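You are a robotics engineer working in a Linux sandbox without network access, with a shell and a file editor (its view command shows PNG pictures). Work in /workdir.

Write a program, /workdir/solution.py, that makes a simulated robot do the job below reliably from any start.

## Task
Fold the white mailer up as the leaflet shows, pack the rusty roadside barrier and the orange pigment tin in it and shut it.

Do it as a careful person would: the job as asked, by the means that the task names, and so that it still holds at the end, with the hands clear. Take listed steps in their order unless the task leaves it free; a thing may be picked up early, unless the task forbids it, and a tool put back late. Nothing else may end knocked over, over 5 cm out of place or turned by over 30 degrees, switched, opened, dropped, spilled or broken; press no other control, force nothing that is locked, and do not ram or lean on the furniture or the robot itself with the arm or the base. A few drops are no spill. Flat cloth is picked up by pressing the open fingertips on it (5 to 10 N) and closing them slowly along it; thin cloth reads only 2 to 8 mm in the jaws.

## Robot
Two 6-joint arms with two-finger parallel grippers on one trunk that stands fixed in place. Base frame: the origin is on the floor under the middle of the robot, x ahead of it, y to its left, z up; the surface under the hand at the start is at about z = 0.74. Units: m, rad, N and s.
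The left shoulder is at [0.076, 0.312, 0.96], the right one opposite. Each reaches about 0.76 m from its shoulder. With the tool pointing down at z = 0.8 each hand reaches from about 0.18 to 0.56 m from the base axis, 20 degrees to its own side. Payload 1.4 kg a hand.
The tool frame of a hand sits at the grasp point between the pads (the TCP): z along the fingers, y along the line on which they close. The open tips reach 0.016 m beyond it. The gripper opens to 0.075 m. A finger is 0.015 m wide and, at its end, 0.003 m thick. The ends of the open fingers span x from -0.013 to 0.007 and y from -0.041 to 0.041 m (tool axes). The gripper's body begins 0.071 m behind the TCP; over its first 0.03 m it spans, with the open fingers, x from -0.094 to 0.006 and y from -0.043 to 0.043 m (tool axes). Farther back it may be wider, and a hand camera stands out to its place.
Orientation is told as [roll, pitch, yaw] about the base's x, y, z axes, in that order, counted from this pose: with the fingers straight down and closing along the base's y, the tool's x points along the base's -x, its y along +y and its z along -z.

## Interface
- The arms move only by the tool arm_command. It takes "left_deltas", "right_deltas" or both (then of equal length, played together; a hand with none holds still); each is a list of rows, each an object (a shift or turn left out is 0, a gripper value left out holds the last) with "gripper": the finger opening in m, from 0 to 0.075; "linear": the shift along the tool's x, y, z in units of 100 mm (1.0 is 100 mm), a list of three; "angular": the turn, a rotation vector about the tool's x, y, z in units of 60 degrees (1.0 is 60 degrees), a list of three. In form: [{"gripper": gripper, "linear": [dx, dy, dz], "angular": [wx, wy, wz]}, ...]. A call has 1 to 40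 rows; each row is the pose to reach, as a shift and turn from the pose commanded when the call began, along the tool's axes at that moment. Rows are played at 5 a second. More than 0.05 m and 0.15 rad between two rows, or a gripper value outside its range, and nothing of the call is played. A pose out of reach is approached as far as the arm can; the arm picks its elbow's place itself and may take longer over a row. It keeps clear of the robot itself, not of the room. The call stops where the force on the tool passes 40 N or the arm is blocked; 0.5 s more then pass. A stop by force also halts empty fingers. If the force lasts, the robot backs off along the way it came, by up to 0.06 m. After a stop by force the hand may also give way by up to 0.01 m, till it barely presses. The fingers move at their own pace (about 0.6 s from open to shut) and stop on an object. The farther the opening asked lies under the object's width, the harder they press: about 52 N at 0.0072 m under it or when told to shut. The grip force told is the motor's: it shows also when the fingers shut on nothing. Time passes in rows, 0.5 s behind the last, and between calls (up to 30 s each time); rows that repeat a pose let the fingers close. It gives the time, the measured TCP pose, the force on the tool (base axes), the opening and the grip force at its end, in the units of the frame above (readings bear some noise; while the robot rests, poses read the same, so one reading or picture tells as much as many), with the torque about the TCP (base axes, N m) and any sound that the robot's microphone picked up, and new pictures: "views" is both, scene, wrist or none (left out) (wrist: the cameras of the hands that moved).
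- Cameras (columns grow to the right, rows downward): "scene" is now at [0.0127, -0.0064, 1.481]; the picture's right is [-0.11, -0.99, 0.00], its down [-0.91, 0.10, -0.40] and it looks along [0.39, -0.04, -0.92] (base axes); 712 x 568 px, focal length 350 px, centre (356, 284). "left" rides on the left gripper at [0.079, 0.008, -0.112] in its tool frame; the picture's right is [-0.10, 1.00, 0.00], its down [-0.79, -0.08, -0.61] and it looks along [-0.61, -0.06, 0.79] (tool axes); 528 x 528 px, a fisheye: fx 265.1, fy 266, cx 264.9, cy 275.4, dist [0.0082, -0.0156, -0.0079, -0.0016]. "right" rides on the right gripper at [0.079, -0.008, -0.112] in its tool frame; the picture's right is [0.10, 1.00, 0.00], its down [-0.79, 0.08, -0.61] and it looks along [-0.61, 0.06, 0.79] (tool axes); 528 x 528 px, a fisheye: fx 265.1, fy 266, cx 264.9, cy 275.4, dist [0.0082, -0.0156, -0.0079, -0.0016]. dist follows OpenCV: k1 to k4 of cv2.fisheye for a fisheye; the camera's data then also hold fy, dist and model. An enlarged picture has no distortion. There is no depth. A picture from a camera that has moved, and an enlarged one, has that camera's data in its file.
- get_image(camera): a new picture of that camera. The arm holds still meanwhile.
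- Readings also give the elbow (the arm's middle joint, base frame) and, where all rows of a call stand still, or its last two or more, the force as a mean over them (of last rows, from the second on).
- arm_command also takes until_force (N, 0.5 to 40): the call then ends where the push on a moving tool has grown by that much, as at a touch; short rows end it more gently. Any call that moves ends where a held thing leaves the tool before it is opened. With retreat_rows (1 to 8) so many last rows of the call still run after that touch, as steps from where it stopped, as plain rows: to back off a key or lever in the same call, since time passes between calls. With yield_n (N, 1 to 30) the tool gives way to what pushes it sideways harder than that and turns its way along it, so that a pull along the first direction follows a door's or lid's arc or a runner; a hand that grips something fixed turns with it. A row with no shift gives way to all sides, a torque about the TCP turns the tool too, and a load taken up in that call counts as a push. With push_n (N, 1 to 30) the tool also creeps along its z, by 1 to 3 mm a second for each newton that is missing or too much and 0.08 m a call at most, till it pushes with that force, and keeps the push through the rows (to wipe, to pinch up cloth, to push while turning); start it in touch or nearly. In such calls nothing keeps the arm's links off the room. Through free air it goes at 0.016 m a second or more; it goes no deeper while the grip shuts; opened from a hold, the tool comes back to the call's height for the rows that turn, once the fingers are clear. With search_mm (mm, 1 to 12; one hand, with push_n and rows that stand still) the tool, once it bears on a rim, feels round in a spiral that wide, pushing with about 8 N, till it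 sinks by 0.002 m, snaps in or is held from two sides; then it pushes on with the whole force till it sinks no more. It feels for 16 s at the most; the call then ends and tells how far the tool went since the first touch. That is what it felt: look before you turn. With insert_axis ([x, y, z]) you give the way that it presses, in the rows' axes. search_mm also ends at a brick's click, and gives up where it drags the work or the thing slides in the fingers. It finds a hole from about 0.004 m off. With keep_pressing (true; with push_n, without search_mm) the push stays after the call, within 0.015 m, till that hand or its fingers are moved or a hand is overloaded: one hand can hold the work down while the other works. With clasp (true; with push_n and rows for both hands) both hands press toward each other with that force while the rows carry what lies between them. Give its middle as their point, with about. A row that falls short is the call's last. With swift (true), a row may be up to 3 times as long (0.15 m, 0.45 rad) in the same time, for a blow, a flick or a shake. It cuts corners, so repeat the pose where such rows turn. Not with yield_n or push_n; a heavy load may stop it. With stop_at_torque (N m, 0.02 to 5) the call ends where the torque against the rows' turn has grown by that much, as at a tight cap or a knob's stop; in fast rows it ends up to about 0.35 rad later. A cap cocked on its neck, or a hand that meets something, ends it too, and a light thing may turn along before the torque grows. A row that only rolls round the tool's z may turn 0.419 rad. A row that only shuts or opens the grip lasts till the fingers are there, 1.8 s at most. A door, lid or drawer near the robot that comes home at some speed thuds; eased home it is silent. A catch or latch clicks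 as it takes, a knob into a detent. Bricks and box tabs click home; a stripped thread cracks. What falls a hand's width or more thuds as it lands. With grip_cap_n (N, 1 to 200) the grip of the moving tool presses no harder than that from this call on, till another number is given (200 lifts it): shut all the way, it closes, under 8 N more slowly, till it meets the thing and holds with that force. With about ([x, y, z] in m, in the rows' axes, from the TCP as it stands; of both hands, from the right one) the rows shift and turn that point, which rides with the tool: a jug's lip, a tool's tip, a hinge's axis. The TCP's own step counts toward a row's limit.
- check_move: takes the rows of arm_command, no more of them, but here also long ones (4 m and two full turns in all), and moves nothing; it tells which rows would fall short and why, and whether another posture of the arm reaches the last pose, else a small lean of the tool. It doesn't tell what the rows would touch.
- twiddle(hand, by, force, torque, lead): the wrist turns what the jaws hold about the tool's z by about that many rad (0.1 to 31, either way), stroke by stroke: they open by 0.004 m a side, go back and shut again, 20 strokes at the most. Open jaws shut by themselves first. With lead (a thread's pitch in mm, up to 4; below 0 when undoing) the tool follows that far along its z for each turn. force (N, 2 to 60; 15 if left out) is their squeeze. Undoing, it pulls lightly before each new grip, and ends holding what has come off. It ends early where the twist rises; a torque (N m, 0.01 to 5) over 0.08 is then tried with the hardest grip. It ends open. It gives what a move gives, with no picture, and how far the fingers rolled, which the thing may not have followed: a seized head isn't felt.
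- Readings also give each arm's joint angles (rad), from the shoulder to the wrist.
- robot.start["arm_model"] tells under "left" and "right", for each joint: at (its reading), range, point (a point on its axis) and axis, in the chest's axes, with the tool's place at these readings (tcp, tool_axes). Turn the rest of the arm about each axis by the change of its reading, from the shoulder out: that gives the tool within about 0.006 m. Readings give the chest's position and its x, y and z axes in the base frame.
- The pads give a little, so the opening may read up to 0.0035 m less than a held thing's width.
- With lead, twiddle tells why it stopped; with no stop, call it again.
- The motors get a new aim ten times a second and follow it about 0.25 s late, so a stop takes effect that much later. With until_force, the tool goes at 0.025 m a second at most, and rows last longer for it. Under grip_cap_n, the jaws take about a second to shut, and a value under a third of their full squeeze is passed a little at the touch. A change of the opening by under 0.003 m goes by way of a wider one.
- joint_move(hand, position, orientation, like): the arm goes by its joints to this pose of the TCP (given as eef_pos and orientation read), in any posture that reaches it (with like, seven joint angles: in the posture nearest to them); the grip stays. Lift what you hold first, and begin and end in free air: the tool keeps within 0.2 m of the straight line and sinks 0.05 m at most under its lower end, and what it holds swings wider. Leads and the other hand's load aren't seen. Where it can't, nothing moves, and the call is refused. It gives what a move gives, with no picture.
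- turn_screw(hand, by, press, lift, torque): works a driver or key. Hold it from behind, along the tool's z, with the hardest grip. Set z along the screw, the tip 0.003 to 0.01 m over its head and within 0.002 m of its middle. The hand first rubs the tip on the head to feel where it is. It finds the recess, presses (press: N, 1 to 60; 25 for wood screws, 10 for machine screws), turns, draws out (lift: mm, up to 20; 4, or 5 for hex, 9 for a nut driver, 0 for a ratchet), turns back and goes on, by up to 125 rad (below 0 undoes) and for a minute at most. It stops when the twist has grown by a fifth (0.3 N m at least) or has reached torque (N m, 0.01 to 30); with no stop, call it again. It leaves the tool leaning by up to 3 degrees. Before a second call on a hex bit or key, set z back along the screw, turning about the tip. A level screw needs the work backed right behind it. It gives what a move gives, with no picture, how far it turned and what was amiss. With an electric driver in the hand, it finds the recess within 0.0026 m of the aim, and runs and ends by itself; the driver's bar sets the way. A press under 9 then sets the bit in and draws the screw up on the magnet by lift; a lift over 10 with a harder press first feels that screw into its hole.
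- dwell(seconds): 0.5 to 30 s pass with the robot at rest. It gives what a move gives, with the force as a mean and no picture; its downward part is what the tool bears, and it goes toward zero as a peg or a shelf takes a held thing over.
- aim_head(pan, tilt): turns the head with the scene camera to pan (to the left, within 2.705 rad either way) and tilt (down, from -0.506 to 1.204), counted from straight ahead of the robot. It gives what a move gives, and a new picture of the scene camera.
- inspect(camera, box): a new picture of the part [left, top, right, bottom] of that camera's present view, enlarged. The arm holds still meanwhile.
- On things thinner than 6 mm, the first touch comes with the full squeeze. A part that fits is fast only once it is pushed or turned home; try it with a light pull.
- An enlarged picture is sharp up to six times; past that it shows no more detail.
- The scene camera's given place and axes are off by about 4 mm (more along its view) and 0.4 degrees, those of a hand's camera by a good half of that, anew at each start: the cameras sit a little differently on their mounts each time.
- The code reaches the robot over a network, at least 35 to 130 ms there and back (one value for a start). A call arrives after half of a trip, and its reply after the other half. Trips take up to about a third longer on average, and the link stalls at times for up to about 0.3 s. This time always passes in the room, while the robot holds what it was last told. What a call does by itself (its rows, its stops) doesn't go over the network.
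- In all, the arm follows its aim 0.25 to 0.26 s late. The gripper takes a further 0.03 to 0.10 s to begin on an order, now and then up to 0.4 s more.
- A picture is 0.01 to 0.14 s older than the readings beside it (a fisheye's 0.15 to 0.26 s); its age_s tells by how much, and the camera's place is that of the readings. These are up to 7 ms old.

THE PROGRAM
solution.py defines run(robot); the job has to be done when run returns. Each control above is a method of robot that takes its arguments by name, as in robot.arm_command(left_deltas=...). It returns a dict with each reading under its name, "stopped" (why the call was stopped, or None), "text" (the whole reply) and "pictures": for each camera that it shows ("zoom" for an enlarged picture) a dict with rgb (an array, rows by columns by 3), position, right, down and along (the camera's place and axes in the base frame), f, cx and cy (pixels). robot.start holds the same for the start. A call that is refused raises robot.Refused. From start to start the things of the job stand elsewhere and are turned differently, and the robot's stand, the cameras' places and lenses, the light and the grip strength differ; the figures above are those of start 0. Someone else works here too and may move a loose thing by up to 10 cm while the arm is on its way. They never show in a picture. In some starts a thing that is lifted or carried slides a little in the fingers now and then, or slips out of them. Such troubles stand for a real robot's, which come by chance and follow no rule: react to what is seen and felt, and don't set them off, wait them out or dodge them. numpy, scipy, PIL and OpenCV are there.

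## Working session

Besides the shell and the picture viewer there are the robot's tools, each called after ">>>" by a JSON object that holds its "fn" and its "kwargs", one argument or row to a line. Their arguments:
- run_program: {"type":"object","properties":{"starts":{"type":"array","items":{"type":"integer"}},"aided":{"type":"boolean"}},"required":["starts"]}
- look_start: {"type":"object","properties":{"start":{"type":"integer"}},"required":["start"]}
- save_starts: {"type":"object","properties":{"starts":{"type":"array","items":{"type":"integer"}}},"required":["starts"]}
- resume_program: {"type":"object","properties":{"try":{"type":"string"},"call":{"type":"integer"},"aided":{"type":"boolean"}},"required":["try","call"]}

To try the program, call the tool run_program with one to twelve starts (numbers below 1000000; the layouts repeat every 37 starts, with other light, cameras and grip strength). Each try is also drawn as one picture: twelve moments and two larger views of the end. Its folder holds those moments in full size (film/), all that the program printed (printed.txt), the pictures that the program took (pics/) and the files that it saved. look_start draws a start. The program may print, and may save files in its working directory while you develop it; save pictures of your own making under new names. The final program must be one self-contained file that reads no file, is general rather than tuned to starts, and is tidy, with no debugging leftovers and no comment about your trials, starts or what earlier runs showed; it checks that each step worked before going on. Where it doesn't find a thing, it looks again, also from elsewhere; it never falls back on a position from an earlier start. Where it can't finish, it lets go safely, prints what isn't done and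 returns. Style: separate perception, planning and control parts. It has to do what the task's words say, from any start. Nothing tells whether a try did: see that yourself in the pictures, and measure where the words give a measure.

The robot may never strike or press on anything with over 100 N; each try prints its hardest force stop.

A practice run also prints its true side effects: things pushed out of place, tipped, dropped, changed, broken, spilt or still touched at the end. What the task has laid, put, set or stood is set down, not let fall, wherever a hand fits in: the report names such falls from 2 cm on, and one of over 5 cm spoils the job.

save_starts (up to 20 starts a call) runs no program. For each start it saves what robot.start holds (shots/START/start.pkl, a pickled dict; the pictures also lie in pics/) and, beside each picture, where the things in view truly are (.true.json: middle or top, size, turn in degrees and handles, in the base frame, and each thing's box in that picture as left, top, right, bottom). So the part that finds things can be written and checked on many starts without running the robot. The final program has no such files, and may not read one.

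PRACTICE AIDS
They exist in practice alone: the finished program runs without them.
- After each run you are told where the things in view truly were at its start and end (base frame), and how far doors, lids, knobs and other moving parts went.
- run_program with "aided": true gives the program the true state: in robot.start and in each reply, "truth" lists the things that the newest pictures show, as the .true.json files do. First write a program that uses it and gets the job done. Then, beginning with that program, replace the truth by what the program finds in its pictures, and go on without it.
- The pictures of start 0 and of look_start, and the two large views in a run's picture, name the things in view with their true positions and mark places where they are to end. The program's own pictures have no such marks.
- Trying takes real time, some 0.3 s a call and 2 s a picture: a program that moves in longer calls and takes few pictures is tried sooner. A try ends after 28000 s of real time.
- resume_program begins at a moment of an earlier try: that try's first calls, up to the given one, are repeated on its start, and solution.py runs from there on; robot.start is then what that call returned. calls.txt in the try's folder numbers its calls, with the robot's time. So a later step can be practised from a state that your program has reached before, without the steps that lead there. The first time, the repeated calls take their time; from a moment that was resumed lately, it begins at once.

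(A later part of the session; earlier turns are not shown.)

```bash
cd /workdir; cat dev/survey.py dev/plan.py
```

```text
class Overhead:
    """A picture as seen from straight above: rows run along the base's x, columns along its y."""

    def __init__(self, view, low, high, cell, height=TABLE):
        self.low, self.cell = np.array(low, float), cell
        x, y = np.meshgrid(np.arange(low[0], high[0], cell), np.arange(low[1], high[1], cell), indexing="ij")
        pixels = view.project(vector(x, y, height))
        self.seen = view.sees(pixels)
        self.colour = np.log(view.sample(view.rgb, pixels).astype(np.float32) + 6)
        self.xy = vector(x, y)

    def tones(self, wood):
        """Against the table's wood: how much lighter, redder and bluer each cell is."""
        red, green, blue = np.moveaxis(cv2.GaussianBlur(self.colour, (0, 0), 0.8) - wood, -1, 0)
        return green, red - green, blue - green


def blobs(mask, opening=1, closing=1):
    mask = cv2.morphologyEx(mask.astype(np.uint8), cv2.MORPH_CLOSE, np.ones((closing, closing)))
    count, labels = cv2.connectedComponents(cv2.morphologyEx(mask, cv2.MORPH_OPEN, np.ones((opening, opening))))
    return sorted((labels == i for i in range(1, count)), key=lambda blob: -blob.sum())


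def wood_colour(top):
    red, green, blue = np.moveaxis(top.colour, -1, 0)
    brown = top.seen & (green - blue > 0.2) & (red - green > 0.08) & (red - green < green - blue)
    brown &= green > np.percentile(green[top.seen], 35)
    return np.median(top.colour[blobs(brown, 5)[0]], 0) if brown.sum() > 500 else None


def find_table(top, wood):
    """The near, far, right and left edge of the table as far as it shows."""
    light, red, blue = top.tones(wood)
    bare = top.seen & (np.abs(light) < 0.35) & (np.abs(red) < 0.07) & (np.abs(blue) < 0.11)
    xy = top.xy[np.any(blobs(bare, 5)[:3], 0)]
    (near, right), (far, left) = np.percentile(xy, [0.2, 99.8], axis=0)
    return near, far, right, left


def blank_silhouette(yaw, cell, size):
    grid = (np.stack(np.meshgrid(*[np.arange(size)] * 2, indexing="ij"), -1) - size // 2) * cell
    local = grid @ rot(UP, yaw)[:2, :2]
    return np.any([p.holds(local) for p in PANELS], 0).astype(np.float32)


def find_blank(top, wood):
    """The flat blank as the shape that is pale where the wood round it is not."""
    light, _, blue = top.tones(wood)
    pale = np.clip(np.minimum((blue - 0.06) / 0.08, (light + blue - 0.15) / 0.15), 0, 1)
    half = int(0.35 / top.cell)
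    pale = np.pad(np.where(top.seen & (light > -0.6), 2 * pale - 1, 0), half).astype(np.float32)
    best = (0.0, None)
    for yaw in np.radians(np.arange(0, 360, 3)):
        shape = cv2.morphologyEx(blank_silhouette(yaw, top.cell, 2 * half + 1), cv2.MORPH_CLOSE, np.ones((2, 2)))
        ring = cv2.dilate(shape, np.ones((2 * int(0.02 / top.cell) + 1,) * 2)) - shape
        match = cv2.matchTemplate(pale, shape / shape.sum() - ring / ring.sum(), cv2.TM_CCORR) / 2
        if match.max() > best[0]:
            best = (match.max(), Mailer([*top.xy.reshape(-1, 2)[match.argmax()], TABLE], rot(UP, yaw)))
    return best[1] if best[0] > 0.5 else None


def covered_by(mailer, view, top, margin):
    """The cells of an overhead picture that the mailer hides."""
    mask = np.zeros(top.seen.shape, np.uint8)
    for p, (R, t) in zip(PANELS, mailer.frames):
        corners = view.on_plane(view.project(p.outline @ R[:, :2].T + t), TABLE)
        cv2.fillPoly(mask, [np.round((corners[:, 1::-1] - top.low[::-1]) / top.cell).astype(np.int32)], 1)
    return cv2.dilate(mask, np.ones((2 * int(margin / top.cell) + 1,) * 2)) > 0


def leaflet_at(x, y, yaw, width=0.43):
    """The leaning board whose foot ends here on the left."""
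    lean = np.radians(26)
    centre = np.r_[x, y, TABLE] + rot(UP, yaw) @ rot((0, 1, 0), lean) @ [0.06, -width / 2, 0.15]
    return Block(centre, (0.124, width, 0.31), yaw, lean)


def find_leaflet(top, wood, table, covered):
    """The board that stands at the back of the table, from the line of its foot."""
    near, far, right, left = table
    light, _, blue = top.tones(wood)
    x, y = np.moveaxis(top.xy, -1, 0)
    pale = (blue > 0.12) & (light > 0) & ~covered & (x > near) & (x < far - 0.03) & (y > right) & (y < left)
    boards = blobs(pale, 3, 9)
    if not boards or boards[0].sum() * top.cell ** 2 < 0.015:
        return None
    columns = np.flatnonzero(boards[0].any(0))
    foot = top.xy[boards[0].argmax(0)[columns], columns]
    on_line = np.abs(foot[:, 0] - np.median(foot[:, 0])) < 0.04
    for within in (0.02, 0.01, 0.006):
        line = np.polyfit(foot[on_line, 1], foot[on_line, 0], 1)
        on_line = np.abs(foot[:, 0] - np.polyval(line, foot[:, 1])) < within
    end = foot[on_line, 1].max() + 0.005
    yaw = -np.arctan(line[0])
    return leaflet_at(np.polyval(line, end), end, yaw)


GOODS = {"barrier": (0.144, 0.036, 0.024), "tin": (0.041, 0.041, 0.019)}


def find_goods(view, wood, table, mailer):
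    """The barrier as a dull, dark bar and the tin as an orange disc."""
    near, far, right, left = table
    top = Overhead(view, (near - 0.03, right), (far, left), 0.002)
    light, red, blue = top.tones(wood)
    free = top.seen & ~covered_by(mailer, view, top, 0.004)
    found = {}
    for blob in blobs(free & (light < -0.25) & (red < 0.03) & (light > -1.5), 3, 7):
        (x, y), size, angle = cv2.minAreaRect(top.xy[blob].astype(np.float32))
        if 0.125 < max(size) < 0.175 and 0.025 < min(size) < 0.06 and "barrier" not in found:
            found["barrier"] = Block((x, y, TABLE + 0.012), GOODS["barrier"],
                                     np.radians(angle + 90 * (size[1] > size[0])))
    for blob in blobs(free & (red > 0.3), 1, 9):
        (x, y), radius = cv2.minEnclosingCircle(top.xy[blob].astype(np.float32))
        on_barrier = "barrier" in found and found["barrier"].gaps(np.r_[x, y, TABLE]) < 0.01
        if 0.016 < radius < 0.034 and not on_barrier and "tin" not in found:
            middle = view.on_plane(view.project(np.r_[x, y, TABLE]), TABLE + 0.009)
            found["tin"] = Block(middle, GOODS["tin"])
    return found


def hand_balls():
    """Balls that fill the hand, in tool axes: x, y, z, radius, and the finger (-1 or 1) that each rides on."""
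    balls = []
    for depth, count in ((1.5, 2), (8, 3), (16, 3), (25, 4), (36, 4), (48, 4), (62, 5), (76, 5)):
        radius = 1.5 + depth / 8
        far = np.interp(depth, (0, 56, 71), (-5, -55, -95))
        balls += [(x, s * radius, 16 - depth, radius, s) for s in (-1, 1)
                  for x in np.linspace(7 - radius, far + 1.4 * radius, count)]
    balls += [(x, y, -86, 17, 0) for x in (-81, -57, -33, -9) for y in (-31, 0, 31)]
    balls += [(-44, 0, z, 33, 0) for z in (-115, -140)]
    balls += [(x, 0, -95 - 0.4 * x, 10, 0) for x in (15, 32, 49, 66)] + [(85, 0, -125, 21, 0)]
    return np.array(balls) * [MM, MM, MM, MM, 1]


HAND = hand_balls()
LINKS = np.array([(4, 0, 0, 36), (4, -30, 0, 38), (4, -9, 63, 40), (3, 0, 0, 48), (3, -55, 15, 45), (3, -115, 38, 48),
                  (3, -197, 34, 58), (2, 0, 0, 56), (2, -90, 0, 44)]) * [1, MM, MM, MM]
RADII = np.r_[HAND[:, 3], LINKS[:, 3]]
FINGERS = np.r_[HAND[:, 4] != 0, np.zeros(len(LINKS), bool)]
TIPS = FINGERS * np.where(np.r_[HAND[:, 2], LINKS[:, 3]] > 0.005, 1.0, 0.004)
PALM = np.r_[(HAND[:, 2] > -0.11) & (HAND[:, 4] == 0), np.zeros(len(LINKS))] * 0.016
SLACK = np.where(FINGERS, 0.006, 0.016)


def arm_balls(kin, q, opening):
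    p, R, points, axes = kin.forward(q)
    local = HAND[:, :3] + HAND[:, 4:] * [0, opening * MM / 2, 0]
    end = LINKS[:, 0].astype(int)
    along = unit(points[..., end, :] - points[..., end - 1, :])
    links = points[..., end, :] + along * LINKS[:, 1:2] + np.cross(along, axes[..., 1:2, :]) * LINKS[:, 2:3]
    return np.concatenate([p[..., None, :] + local @ np.swapaxes(R, -1, -2), links], -2)


def panel_fields():
    """For each panel the distance to its outline on a millimetre grid round its middle."""
    grid = np.stack(np.meshgrid(np.arange(-160, 161), np.arange(-160, 161), indexing="ij"), -1) * MM
    middles = np.array([np.r_[(p.outline.min(0) + p.outline.max(0)) / 2, 0] for p in PANELS])
    fields = [cv2.distanceTransform((~p.holds(grid + m[:2])).astype(np.uint8), cv2.DIST_L2, 5) * MM
              for p, m in zip(PANELS, middles)]
    return middles, np.array(fields)


MIDDLES, FIELDS = panel_fields()


def card_gaps(mailer, points):
    """The distance of each point from each panel."""
    R, t = (np.array(v) for v in zip(*mailer.frames))
    local = (points @ R - (np.einsum("pi,pij->pj", t, R) + MIDDLES)[:, None]).astype(np.float32)
    i = np.clip(local[..., :2] * 1000 + 160.5, 0, 320).astype(np.int32)
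    aside = FIELDS[np.arange(len(PANELS))[:, None], i[..., 0], i[..., 1]]
    return np.hypot(aside, np.maximum(np.abs(local[..., 2]) - CARD / 2, 0))


class Block:
    """A box, turned by the yaw and leaning along its length."""

    def __init__(self, centre, size, yaw=0.0, lean=0.0):
        self.centre, self.half, self.yaw = np.array(centre, float), np.array(size, float) / 2, yaw
        self.R = rot(UP, yaw) @ rot((0, 1, 0), lean)

    def gaps(self, points):
        beyond = np.abs((points - self.centre) @ self.R) - self.half
        return np.linalg.norm(np.maximum(beyond, 0), axis=-1) + np.minimum(beyond.max(-1), 0)


TRUNK = [Block((0.045, 0, 0.66), (0.23, 0.82, 0.46)), Block((0, 0, 1.2), (0.14, 0.14, 0.7)),
         Block((0.06, 0.3, 0.93), (0.13, 0.13, 0.16)), Block((0.06, -0.3, 0.93), (0.13, 0.13, 0.16))]


class Step:
    """A point of the tool (tip: mm, tool axes) at a place, with the push it gives there and the mailer's state."""

    def __init__(self, place, R, tip, opening, mailer, touch=(), push=(0, 0, 0), speed=0.05):
        self.R, self.tip, self.opening, self.mailer = R, np.asarray(tip, float) * MM, opening, mailer
        self.p = place - turned(R, self.tip)
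        self.touch, self.push, self.speed = touch, np.asarray(push, float), speed


class Room:
    """What the hands must keep clear of."""

    def __init__(self):
        self.blocks = {}
        self.near, self.far, self.right, self.left = 0.0, 1.0, -1.0, 1.0

    def on_table(self, points):
        """How far within the table's edges these points lie."""
        x, y = points[..., 0], points[..., 1]
        return np.minimum(np.minimum(x - self.near, self.far - x), np.minimum(y - self.right, self.left - y))

    def mailer_gaps(self, mailer, poses):
        """How far the mailer, laid at each (x, y, yaw), keeps from other things and from falling off the table."""
        rim = (rim_of(mailer) - mailer.origin) @ mailer.R
        points = np.vstack([rim, [0, 0.02, 0]])
        x, y, yaw = np.moveaxis(poses[..., None, :], -1, 0)
        c, s = cosd(yaw), sind(yaw)
        points = vector(x + c * points[:, 0] - s * points[:, 1], y + s * points[:, 0] + c * points[:, 1],
                        TABLE + points[:, 2])
        gap = self.on_table(points[..., -1, :]) - 0.045
        for block in self.blocks.values():
            gap = np.minimum(gap, block.gaps(points).min(-1))
        return gap

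    def gaps(self, balls, mailer, touch=(), others=None):
        """How far each ball keeps from everything, in units of its slack."""
        gap = balls[..., 2] - TABLE + np.where(FINGERS & ("table" in touch), 1.0, 0.0)
        if "footing" in touch:
            gap = np.minimum(gap, np.where(TIPS > 0.5, self.on_table(balls) - 0.003, 1.0))
        for name, block in self.blocks.items():
            gap = np.minimum(gap, block.gaps(balls) + np.where(FINGERS & (name in touch), 1.0, 0.0))
        for block in TRUNK:
            gap[..., :-3] = np.minimum(gap[..., :-3], block.gaps(balls[..., :-3, :]))
        if mailer is not None:
            card = card_gaps(mailer, balls.reshape(-1, 3)).reshape((-1,) + balls.shape[:-1])
            card[[INDEX[name] for name in touch if name in INDEX]] += FINGERS
            card[[INDEX[name[:-5]] for name in touch if name.endswith(" face")]] += TIPS
            card[[INDEX[name[:-1]] for name in touch if name.endswith("!")]] += PALM
            gap = np.minimum(gap, card.min(0))
        if others is not None:
            centres, radii, flat = (v.astype(np.float32) for v in (*others, balls.reshape(-1, 3)))
            apart = np.sum(flat ** 2, 1)[:, None] + np.sum(centres ** 2, 1) - 2 * flat @ centres.T
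            gap = np.minimum(gap, (np.sqrt(np.maximum(apart, 0)) - radii - 0.008).min(1).reshape(gap.shape))
        return (gap - RADII) / SLACK


def steps_of(stroke):
    return [step for part in stroke.values() for step in part]


class Planner:
    def __init__(self, room):
        self.room = room
        self.kin = {hand: Kinematics(hand) for hand in HANDS}
        self.random = np.random.default_rng(0)

    def swept(self, hand, steps):
        """The balls of an arm all along its steps, as an obstacle for the other arm."""
        kin = self.kin[hand]
        keep = ~FINGERS | (np.arange(len(RADII)) % 3 == 0)
        balls = [arm_balls(kin, kin.inverse(s.p, s.R)[0], s.opening)[keep] for s in steps]
        balls, radii = np.concatenate(balls), np.tile(RADII[keep], len(steps))
        distinct = np.unique(np.round(np.c_[balls, radii] / 0.014), axis=0, return_index=True)[1]
        return balls[distinct], radii[distinct]

    def judge(self, hand, steps, cost, others, shortlist):
        """Adds what the joint limits and the gaps cost; only the most hopeful few are checked for gaps."""
        kin, count = self.kin[hand], len(cost)
        p = np.stack([np.broadcast_to(s.p, (count, 3)) for s in steps])
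        R = np.stack([np.broadcast_to(s.R, (count, 3, 3)) for s in steps])
        q, margin = kin.inverse(p, R)
        leap = np.abs(np.diff(q, axis=0)).max((0, 2)) > 1.5 if len(steps) > 1 else False
        margin = np.where(leap, -1.0, margin.min(0))
        cost = cost + 10 * np.maximum(1 - margin / 0.2, 0) ** 2 + 100 * (margin < 0.01)
        order = np.argsort(cost)[:shortlist]
        gap = np.min([self.room.gaps(arm_balls(kin, q[i, order], s.opening), s.mailer, s.touch,
                                     None if i and np.array_equal(q[i], q[i - 1]) else others)
                      for i, s in enumerate(steps)], 0)
        crowding = np.maximum(1 - gap, 0) ** 2
        return order, cost[order] + 10 * crowding.max(1) + 10 * crowding.mean(1) + 100 * (gap.min(1) < 0)

    def choose(self, hand, build, ranges, others=None, rounds=5):
        """The best values for build(**values); a range is (low, high) or (low, high, liked, how far off costs 1).

        Gives the cost and the values. From a cost of 100 on, the stroke can't be done.
        """
        low, high, liked, leeway = np.array([(*r, 0, np.inf)[:4] for r in ranges.values()], float).T
        values = self.random.uniform(low, high, (600, len(low)))
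        for i in range(rounds):
            cost = np.sum(((values - liked) / leeway) ** 2, 1)
            steps = steps_of(build(**dict(zip(ranges, values.T))))
            order, cost = self.judge(hand, steps, cost, others, 40 if i else 150)
            best = values[order[np.argsort(cost)[:5]]]
            mutants = best[self.random.integers(0, 5, 35)] + self.random.normal(size=(35, len(low))) * (
                high - low) * 0.15 * 0.6 ** i
            values = np.vstack([best, np.clip(mutants, low, high)])
        return cost.min(), dict(zip(ranges, best[0]))

    def route(self, hand, start, goal, opening, mailer, others):
        """Joint angles to pass through on a free way from start to goal, or None."""
        kin = self.kin[hand]

        def gaps(q):
            return self.room.gaps(arm_balls(kin, q, opening), mailer, (), others).min(-1)

        def free(way):
            for a, b in zip(way[:-1], way[1:]):
                q = np.linspace(a, b, int(np.abs(b - a).max() / 0.035) + 2)
                need = np.minimum(0.8, np.minimum(*(g - 0.2 + np.abs(q - end).max(1) * 10 for g, end in ends)))
                if (gaps(q) < need).any():
                    return False
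            return True
        ends = [(gaps(q), q) for q in (start, goal)]
        if free([start, goal]):
            return [goal]
        for count, scatter in ((1, 0.2), (2, 0.2), (1, 0.5), (2, 0.4), (2, 0.7)):
            share = self.random.uniform(0, 1, (300, 1, 1)) if count == 1 else np.array([[[0.05], [0.95]]])
            vias = start + share * (goal - start) + self.random.normal(size=(300, count, 6)) * scatter
            vias = np.clip(vias, kin.LOW + 0.1, kin.HIGH - 0.1)
            vias = vias[(gaps(vias) > 1.5).all(1) & (vias[..., 2] > 0.6).all(1)]
            ways = [np.vstack([start, via, goal]) for via in vias]
            ways.sort(key=lambda way: np.linalg.norm(np.diff(way, axis=0) * [2, 2, 2, 1, 1, 0.5], axis=1).sum())
            for way in ways[:50]:
                if free(way):
                    return list(way[1:])
        return None

    def slide_way(self, mailer, goal):
        """Poses (x, y, yaw) by which the mailer gets to the goal clear of all else, or None."""
        start = np.r_[mailer.origin[:2], mailer.yaw]
        turn = (goal[2] - start[2] + 180) % 360 - 180
        ends = vector(*goal[:2], start[2] + turn - np.sign(turn) * 360 * (np.arange(400) % 4 == 3))
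        shares = np.linspace(0, 1, 25)[1:, None, None]
        bulges = self.random.normal(size=(2, 400, 3)) * [0.07, 0.12, 20] * np.linspace(0, 1, 400)[:, None]
        ways = start + shares * (ends - start) + np.sin(np.pi * shares) * (bulges[0] + (2 * shares - 1) * bulges[1])
        gap = self.room.mailer_gaps(mailer, ways)
        cost = np.linalg.norm(np.diff(ways, axis=0) * [1, 1, 0.003], axis=2).sum(0)
        cost += 0.3 * np.mean(np.maximum(1 - gap / 0.03, 0) ** 2, 0)
        cost += np.mean(np.maximum(np.abs(ways[..., 0] - 0.38) - 0.06, 0), 0) * 5
        cost += 100 * (gap.min(0) < min(0.004, self.room.mailer_gaps(mailer, start) - 0.002))
        return ways[:, cost.argmin()] if cost.min() < 100 else None

    def lookouts(self, hand, mailer, count):
        """Postures, as unlike as may be, from which the hand's camera sees the mailer well."""
        kin, n = self.kin[hand], 6000
        p = mailer.origin + self.random.uniform((-0.2, -0.25, 0.09), (0.1, 0.25, 0.17), (n, 3))
        R = leaning(mailer, *self.random.uniform((-45, -45, -180), (45, 45, 180), (n, 3)).T)
        q, margin = kin.inverse(p, R)
        camera, sight = p + R @ [0.08, 0, -0.11], R @ [-0.45, 0, 0.89]
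        aside = np.linalg.norm(camera + sight * (TABLE - camera[:, 2:]) / sight[:, 2:] - mailer.at(0, 40), axis=1)
        q = q[np.argsort(aside + (margin < 0.15) + (sight[:, 2] > -0.5))[:min(300, np.sum(margin > 0.15) // 4)]]
        q = q[self.room.gaps(arm_balls(kin, q, OPEN), mailer).min(1) > 2.5]
        chosen = [q[0]]
        while len(chosen) < count:
            apart = np.linalg.norm((q[:, None] - chosen) * [2, 2, 2, 1.5, 1.5, 0.7], axis=2)
            chosen.append(q[apart.min(1).argmax()])
        return chosen[:1] + sorted(chosen[1:], key=lambda posture: posture[5])
```

```bash
cd /workdir; cat dev/strokes.py dev/moves.py dev/ctrl.py
```

```text
TIP = (1, 0, 16)
FLIP = (-1, 1)
LENGTHS = {"front": 65.4, "inner": 64.6, "wing": 56.5, "flap": 60.5, "ear": 58.7, "lid": 150.0}


def between(states, step=12.0):
    """These states of the mailer with others between, no more than so many degrees or millimetres apart."""
    way = [states[0]]
    for a, b in zip(states[:-1], states[1:]):
        change = max(np.degrees(np.abs(b.angles - a.angles).sum() + np.linalg.norm(rotvec(b.R @ a.R.T))),
                     np.linalg.norm(b.origin - a.origin) / MM / 2)
        count = max(1, int(np.ceil(change / step)))
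        way += [a.toward(b, (i + 1) / count) for i in range(count)]
    return way


def flat_on(mailer, name, pitch, flip, lean=0.0):
    """Tool axes with the pads flat on a panel folded farther by the lean, pointing at its crease but for the pitch."""
    along, out, inside = mailer.axes(name)
    c, s = column(cosd(lean)), column(sind(lean))
    out, inside = c * out + s * inside, c * inside - s * out
    return tool_frame(column(sind(pitch)) * along - column(cosd(pitch)) * out, column(np.sign(flip)) * inside)


def drawn_back(step, distances, opening, mailer=None, touch=None):
    return [Step(step.p - step.R[..., 2] * d * MM, step.R, (0, 0, 0), opening, mailer or step.mailer,
                 step.touch if touch is None else touch) for d in distances]


def lowest_corner(R):
    return 1 + 5 * np.clip(-R[..., 2, 0] / 0.15, -1, 1)


def pinch_stroke(mailer, name, turn, along, pitch, flip, held=None, gap=2.5, press=26.0):
    """Pinches a panel that lies low between its edge and its crease, and tips it up about the inner fingertip."""
    parent, rest = PANELS[INDEX[name]].parent, mailer[name]
    flat = mailer.folded({name: 0})
    touch = ("table", "footing", name, parent, PANELS[INDEX[parent]].parent or parent)
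    edge = LENGTHS[name.split()[-1]] * cosd(rest)
    gap = max(gap, (OPEN - edge) / 2 - 2)

    def step(lean, height, opening, state, push=0.0, share=1.0, speed=0.05):
        R = flat_on(mailer.folded({name: 90 + lean}), name, pitch, flip)
        inner = edge + gap - OPEN if opening == OPEN else edge - opening
        place = flat.on(name, along, inner + (1 - share) * opening / 2, height + 1.5)
        return Step(place, R, vector(lowest_corner(R), share * np.sign(flip) * opening / 2, 16), opening, state,
                    touch, -push * UP, speed)
    tips = [step(lean, 0, held or OPEN - 2 * gap, mailer.folded({name: rest + lean}), press,
                 speed=0.003 if 0 < lean < 3 and rest < 5 else 0.03)
            for lean in (-2, *np.linspace(2, turn, 5))]
    after = mailer.folded({name: sprung_back(rest + turn)})
    return {"hover": [step(-3, 30 + 65 * sind(rest), OPEN, mailer), step(-3, 8, OPEN, mailer)],
            "land": [step(-3, 0, OPEN, mailer, speed=0.02), step(-3, -1, OPEN, mailer, press, 0.45, 0.03)],
            "tip": tips,
            "leave": [step(turn, 1, OPEN, after), step(turn / 2, 15, OPEN, after, speed=0.1),
                      step(-3, 30 + 65 * sind(after[name]), OPEN, after, speed=0.1)]}


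def grip_stroke(rest, states, name, along, out, pitch, flip, press=0.0, touch=()):
    """Takes a raised panel between the pads, leads it through these states and lets go in the last.

    The hand bears down with so many newtons while a crease turns.
    """
    touch = (name, *touch)

    def step(state, force=0.0, aside=0.0):
        return Step(state.on(name, along, out, aside), flat_on(state, name, pitch, flip), TIP, 0, state, touch,
                    -force * UP)
    span = LENGTHS[name.split()[-1]]
    corners = rest.on(name, np.array([-25, 25, 0]), np.array([span, span, 30]))
    astray = (corners - states[0].on(name, 0, 0)) @ states[0].axes(name)[2] / MM
    forces = [0.0] + [press * np.any(a.angles != b.angles) for a, b in zip(states[:-2], states[1:])] + [0.0]
    return {"reach": drawn_back(step(states[0], aside=(astray.min() + astray.max()) / 2), (55, 35, 15, 0),
                                min(np.ptp(astray) + 28, OPEN), rest),
            "lead": [step(state, force) for state, force in zip(states, forces)],
            "leave": drawn_back(step(states[-1]), (0, 25, 50), 32)}


def flatten_stroke(mailer, name, along, out, pitch, flip, start=72, end=178):
    """Leads a wall upright in a grip, presses it on down with the outer fingertip and lets it come back."""
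    rest, after = mailer[name], sprung_back(end)

    def step(angle, rested):
        state, slant = mailer.folded({name: angle}), angle - 88
        opening = 3 + (LENGTHS[name] + 8 - np.min(out)) * sind(slant)
        R = flat_on(mailer.folded({name: 88}), name, pitch * (1 - slant / 180), flip)
        push = state.axes(name)[2] * max(crease_moment(name, rested, angle), 0) / (np.mean(out) * MM)
        return Step(state.on(name, along, out, -1.5), R, vector(1, -np.sign(flip) * opening / 2, 16), opening, state,
                    (name, "floor", "table"), push)
    up = grip_stroke(mailer, [mailer.folded({name: a}) for a in (start, 88)], name, along, out, pitch, flip)
    ease = [step(a, after) for a in np.linspace(end, after, 5)[1:]]
    return {"reach": up["reach"], "lead": up["lead"], "press": [step(a, rest) for a in np.linspace(88, end, 7)[1:]],
            "ease": ease, "leave": drawn_back(ease[-1], (0, 25, 55), 36)}


def leaning(mailer, lean_x, lean_y, roll):
    """Tool axes with the hand leaning toward the mailer's X and Y, and the jaws turned from its X."""
    z = -mailer.way(np.tan(np.radians(lean_x)), np.tan(np.radians(lean_y)), 1.0)
    return tool_frame(z, mailer.way(cosd(roll), sind(roll)))


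def pin_stroke(states, x, y, lean_x, lean_y, roll, press=20.0):
    """Presses the floor to the table with shut fingertips while the mailer goes through these states."""
    R = leaning(states[0], lean_x, lean_y, roll)
    flat = [name for name in ("floor", "back", "left wall", "right wall") if all(s[name] < 5 for s in states)]

    def step(state, height, push=0.0, speed=0.08):
        return Step(state.at(x, y, 3 + height), R, vector(lowest_corner(R), 0, 16), 0, state, ("table", *flat),
                    -push * UP, speed)
    return {"hover": drawn_back(step(states[0], 8), (60, 25, 0), 0),
            "land": [step(states[0], 0, 0, 0.02), step(states[0], -1, press, 0.03)],
            "stay": [step(state, -1, press) for state in states[1:]],
            "leave": drawn_back(step(states[-1], 5), (0, 25, 60), 0)}


def slanted(mailer, name, pitch, slant, roll):
    """Tool axes with the fingers meeting a panel's outer face at this slant."""
    along, out, inside = mailer.axes(name)
    ahead = column(sind(pitch)) * along - column(cosd(pitch)) * out
    z = column(cosd(slant)) * ahead + column(sind(slant)) * inside
    aside = np.cross(inside, ahead)
    return tool_frame(z, column(cosd(roll)) * np.cross(z, aside) + column(sind(roll)) * aside)


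def push_stroke(mailer, name, angle, along, out, pitch, slant, roll, last_pitch, last_slant, twist, touch=()):
    """Folds a standing panel on to this angle with the shut fingertips, and lets it come back."""
    rest = mailer[name]
    touch = (name + " face", *touch)

    def step(now, rested, gap=0.0):
        state, share = mailer.folded({name: now}), (now - rest) / (angle - rest)
        R = slanted(state, name, pitch + share * (last_pitch - pitch), slant + share * (last_slant - slant),
                    roll + share * twist)
        inside = state.axes(name)[2]
        corner = np.clip(inside @ R / 0.15, -1, 1)
        return Step(state.on(name, along, out, -1.5 - gap), R, vector(1 + 6 * corner[..., 0], 3 * corner[..., 1], 16),
                    0, state, touch, inside * max(crease_moment(name, rested, now), 0) / (np.mean(out) * MM))
    after = max(rest, sprung_back(angle))
    return {"reach": drawn_back(step(rest, rest, 10), (70, 35, 0), 0),
            "push": [step(a, rest) for a in np.linspace(rest, angle, int((angle - rest) / 20) + 2)],
            "back": [step(a, after) for a in np.linspace(angle, after, 5)[1:]],
            "leave": drawn_back(step(after, after, 10), (0, 35, 70), 0)}


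def roll_stroke(mailer, side, along, pitch, tilt=45.0, seat=15.0, out=40.0, press=27.0):
    """Pushes a side wall up and its inner wall over with one fingertip, while the other comes to back the wall.

    Then the hand slides down till its body bears on the roll, whose tabs go home at a light squeeze.
    """
    wall, top, roll = (f"{side} {part}" for part in ("wall", "top", "inner"))
    touch = wall, top, roll, side + " front ear", side + " back ear"
    inward, flip = mailer.folded({wall: 90}).axes(wall)[2], 1 if side == "right" else -1

    def step(raised, rolled, lean, opening, push=(0, 0)):
        over = max(rolled - 140, 0) * 2.25
        state = mailer.folded({wall: raised, top: over, roll: rolled - over})
        R = flat_on(state, wall, pitch, flip, 90 - lean - raised)
        return Step(state.on(roll, along, out, -1.5), R, vector(5, flip * opening / 2, 16), opening, state,
                    touch, push[0] * inward - push[1] * UP, 0.05)
    low, rest = mailer[wall], mailer[roll]
    home = mailer.folded({wall: 90, top: 90, roll: 90})

    def seated(height, force=0.0, opening=12):
        return Step(home.on(wall, seat - 63.5, 66.5 + height, 3.2), flat_on(home, wall, 46.5, flip), (3, 0, -71),
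                    opening, home, (*touch, "floor", "table", *(name + "!" for name in (*touch, "front"))),
                    -force * UP, 0.03)
    return {"reach": drawn_back(step(low, rest, tilt, 68), (45, 28, 12, 0), 68),
            "over": [step(0.6 * low + 32, rest + 4, tilt, 68, (2, 0)), step(80, rest + 10, tilt, 62, (3, 0.5)),
                     step(88, 92, 0.75 * tilt, 51, (3, 1.5)), step(88, 110, 0.35 * tilt, 42, (2, 3)),
                     step(88, 128, 0, 35, (1.5, 3.5))],
            "home": [step(89, total, 0, opening, (1.5, 4)) for total, opening in ((145, 27), (162, 19), (175, 12))],
            "seat": [seated(14, 3), seated(3, 4), seated(2, press / 2), seated(0, press)],
            "leave": [seated(height, opening=26) for height in (8, 40, 85)]}


class Move:
    """A stroke whose free values are yet to be chosen; build takes the mailer and those values."""

    def __init__(self, what, build, hands=HANDS, **ranges):
        self.what, self.build, self.hands, self.ranges = what, build, hands, ranges


class Plan:
    """A move with its hand and its values; called with the mailer, it gives the stroke."""

    def __init__(self, move, hand, cost, values):
        self.move, self.hand, self.cost, self.values = move, hand, cost, values

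    def __call__(self, mailer, **more):
        return self.move.build(mailer, **self.values, **more)


def through(mailer, changes):
    """The mailer's states as these changes, of creases or of its pose, are made one after the other."""
    states = [mailer]
    for change in changes:
        states.append(states[-1].folded(change) if isinstance(change, dict) else states[-1].laid(*change))
    return between(states[1:], 15)


SPOTS = {"front": (-80, 80), "inner": (-40, 40, 0, 60), "ear": (-4, 14, 5, 8)}
GRIPS = {"front": dict(along=(-75, 75, 0, 150), out=(22, 35), pitch=(-45, 45, 0, 40)),
         "inner": dict(along=(-45, 45, 0, 60), out=(25, 38), pitch=(-45, 45, 0, 40)),
         "ear": dict(along=(-12, 16), out=(18, 38), pitch=(-55, 125))}


def pinch_move(name, hands=HANDS):
    def build(mailer, along, **values):
        beside_notch = np.sign(along) * (24 + 0.7 * np.abs(along)) if name == "front" else along
        return pinch_stroke(mailer, name, 48, beside_notch, **values)
    return Move(f"the edge of the {name}", build, hands, along=SPOTS[name.split()[-1]], pitch=(-35, 35, 0, 12), flip=FLIP)


def bend_move(name, changes, press=3.0, hands=HANDS, touch=(), **ranges):
    def build(mailer, **values):
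        return grip_stroke(mailer, through(mailer, changes), name, press=press, touch=touch, **values)
    return Move("the " + name, build, hands, **{**GRIPS[name.split()[-1]], **ranges}, flip=FLIP)


def back_ear_move(side):
    ear = side + " back ear"
    return bend_move(ear, [{ear: 60}, {ear: 154}, {ear: 95}], out=(20, 32), pitch=(-55, 55, 0, 45))


def back_wall_move(side, angle):
    ear = side + " back ear"
    return bend_move(ear, [{ear: 88}, {"back": angle}, {"back": sprung_back(angle) + 7}])


def front_ear_move(side):
    ear = side + " front ear"

    def build(mailer, **values):
        changes = [{ear: max(mailer[ear], -10), "front": 89}, {ear: 158}, {ear: 92}, {"front": 91.5}]
        return grip_stroke(mailer, through(mailer, changes), ear, press=5.0, **values)
    return Move("the " + ear, build, along=(-8, 6), out=(28, 42), pitch=(55, 125, 90, 25), flip=FLIP)


def side_move(side):
    wall, inner = side + " wall", side + " inner"
    return bend_move(inner, [{inner: 60}, {inner: 106}, {wall: 25, inner: 80}, {wall: 60, inner: 56},
                             {wall: 31, inner: 60}], 1.0)


def flatten_move(hand):
    return Move("the front wall", lambda mailer, **values: flatten_stroke(mailer, "front", **values), [hand],
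                along=(-70, 70, 0, 60), out=(38, 45), pitch=(-35, 35, 0, 30), flip=FLIP)


def roll_move(side):
    return Move(f"the {side} roll", lambda mailer, **values: roll_stroke(mailer, side, **values), [side],
                along=(-30, 20), pitch=(0, 50), tilt=(30, 50, 45, 8))


def pin_move(hand, states=()):
    side = 1 if hand == "right" else -1
    return Move("the floor", lambda mailer, x, **values: pin_stroke([mailer, *states], side * x, **values), [hand],
                x=(-20, 62), y=(-25, 50), lean_x=(-35, 35, 0, 20), lean_y=(-35, 35, 0, 20), roll=(-180, 180))


def prop_move(hand, states=()):
    """Holds the back wall upright, and the mailer to the table, by a back ear."""
    ear = hand + " back ear"

    def build(mailer, **values):
        upright = through(mailer, [{ear: 88}, {"back": 91}])
        stroke = grip_stroke(mailer, upright, ear, press=3.0, **values)
        held = stroke["lead"][-1]
        stroke["stay"] = [Step(held.p, held.R, (0, 0, 0), 0, state, held.touch, -12 * UP)
                          for state in (held.mailer, *states)]
        return stroke
    return Move("the " + ear, build, [hand], along=(-5, 18), out=(25, 42), pitch=(20, 80), flip=FLIP)


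def slide_move(mailer, name, way):
    """Slides the mailer by a raised panel; the front wall is stood up on the way."""
    held = max(mailer[name], 62)
    changes = [{name: held}, {name: max(held, 90)}, *way[:-1:3], way[-1], {name: max(mailer[name], 54)}]
    return bend_move(name, changes, **({"pitch": (-55, 125)} if "ear" in name else {}))


class Arm:
    """What is known of one arm: its errors, its last command and the true angles that this aims at."""

    def __init__(self, hand, reading):
        self.hand, self.kin = hand, Kinematics(hand)
        self.offsets = np.zeros(6)
        self.trim, self.drag, self.torque, self.shift = np.zeros(6), np.zeros(6), np.zeros(6), np.zeros(3)
        self.read(reading)
        self.aim, self.target, self.opening, self.adrift = self.pose, self.angles(), min(self.width, OPEN), True

    def read(self, reading):
        self.pose = np.array(reading[self.hand + "_eef_pos"]), from_rpy(reading[self.hand + "_orientation"])
        self.measured = self.kin.inverse(*self.pose)[0]
        self.width = reading[self.hand + "_grip_width"] / MM
        self.force = np.array(reading[self.hand + "_force"])

    def reoffset(self, offsets):
        self.target, self.offsets = self.target + offsets - self.offsets, offsets

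    def angles(self):
        return self.measured + self.offsets + self.kin.sag(self.measured) - self.kin.FLEX * self.torque

    def place(self, tip=(0, 0, 0)):
        p, R = self.kin.forward(self.angles())[:2]
        return p + self.shift + R @ tip * MM

    def command(self, q, torque):
        """The pose to ask for, so that the soft joints come to rest at q under this load."""
        self.drag = np.clip(self.drag + (q - self.target) / 0.002, -1, 1)
        self.target, self.torque = q, torque
        give = torque * (1 / self.kin.STIFFNESS + self.kin.FLEX) + self.kin.FRICTION * self.drag + self.trim
        return self.kin.forward(q - self.offsets - self.kin.sag(q - self.offsets) + give)[:2]

    def goal(self, step):
        q = self.kin.inverse(step.p - self.shift, step.R)[0]
        return q, self.kin.torques(q, step.tip, step.push), step.opening, step.speed


class Hands:
    """Plays steps on the arms."""

    def __init__(self, robot):
        self.robot, self.reply = robot, robot.start
        self.arms = {hand: Arm(hand, robot.start) for hand in HANDS}

    def __getitem__(self, hand):
        return self.arms[hand]

    def play(self, rows, **options):
        """Rows are (position, axes, opening) for each hand. Tells whether all of them ran."""
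        for first in range(0, len(next(iter(rows.values()))), 40):
            for hand, poses in rows.items():
                p0, R0 = self[hand].aim
                options[hand + "_deltas"] = [
                    {"gripper": float(opening * MM), "linear": (R0.T @ (p - p0) * 10).tolist(),
                     "angular": (rotvec(R0.T @ R) * 3 / np.pi).tolist()} for p, R, opening in poses[first:first + 40]]
            self.reply = self.robot.arm_command(**options)
            for arm in self.arms.values():
                arm.read(self.reply)
            for hand, poses in rows.items():
                *self[hand].aim, self[hand].opening = poses[first:first + 40][-1]
            if self.reply["stopped"] or "out of reach" in self.reply["text"]:
                for hand in rows:
                    arm = self[hand]
                    arm.torque = np.zeros(6)
                    arm.aim, arm.target, arm.adrift = arm.pose, arm.angles(), True
                return False
        return True

    def run(self, goals, **options):
        """Goals are (angles, torques, opening, speed), as many for each hand."""
        rows = {hand: [] for hand in goals}
        for legs in zip(*goals.values()):
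            count = 1
            for hand, (q, torque, _, speed) in zip(goals, legs):
                arm = self[hand]
                ends = np.array([arm.target + arm.torque / arm.kin.STIFFNESS, q + torque / arm.kin.STIFFNESS])
                p, R = arm.kin.forward(np.linspace(*ends, 9))[:2]
                shift = 8 * np.linalg.norm(np.diff(p, axis=0), axis=1).max()
                turn = 8 * np.linalg.norm(rotvec(R[1:] @ R[:-1].transpose(0, 2, 1)), axis=1).max()
                count = max(count, int(np.ceil(max(shift / (0.2 * speed), turn / min(0.1, 2 * speed)))))
            for hand, (q, torque, opening, _) in zip(goals, legs):
                arm = self[hand]
                for qi, ti in zip(np.linspace(arm.target, q, count + 1)[1:],
                                  np.linspace(arm.torque, torque, count + 1)[1:]):
                    rows[hand].append((*arm.command(qi, ti), opening))
        return self.play(rows, **options)

    def follow(self, hand, steps, **options):
        return self.run({hand: [self[hand].goal(step) for step in steps]}, **options)

    def travel(self, hand, way, opening):
        """Goes through free air by these joint angles."""
        arm = self[hand]
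        arm.trim = np.zeros(6)
        done = self.run({hand: [(q, np.zeros(6), opening, 0.16) for q in way + way[-1:]]})
        if done and (arm.adrift or np.abs(arm.angles() - arm.target).max() > 0.03):
            arm.aim, arm.adrift = arm.kin.forward(arm.measured + arm.kin.FRICTION * arm.drag)[:2], False
            arm.target = arm.angles()
            done = self.run({hand: [(way[-1], np.zeros(6), opening, 0.16)]})
        return done

    def settle(self, hand, within=0.001):
        """Works off what the joints' friction leaves of the last move in free air."""
        arm = self[hand]
        for _ in range(3):
            miss = arm.target - arm.angles()
            if np.linalg.norm(arm.kin.forward(arm.target)[0] + arm.shift - arm.place()) < within:
                break
            off = np.abs(miss) > 0.0012
            arm.trim = arm.trim + 0.8 * np.clip(miss, -0.02, 0.02) * off
            arm.drag = np.where(off, np.clip(arm.drag + 1.2 * np.sign(miss), -1, 1), arm.drag)
            self.play({hand: [(*arm.command(arm.target, arm.torque), arm.opening)]})

    def anchor(self, hand, step):
        """Takes a hand that has made contact to be where this step has it."""
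        arm = self[hand]
        arm.shift = arm.shift + step.p + step.R @ step.tip - arm.place(step.tip / MM)

    def squeeze(self, hand, opening, force=200):
        """Moves the fingers alone and gives the width that they come to."""
        self.play({hand: [(*self[hand].aim, opening)] * 2}, grip_cap_n=force)
        return self[hand].width
```

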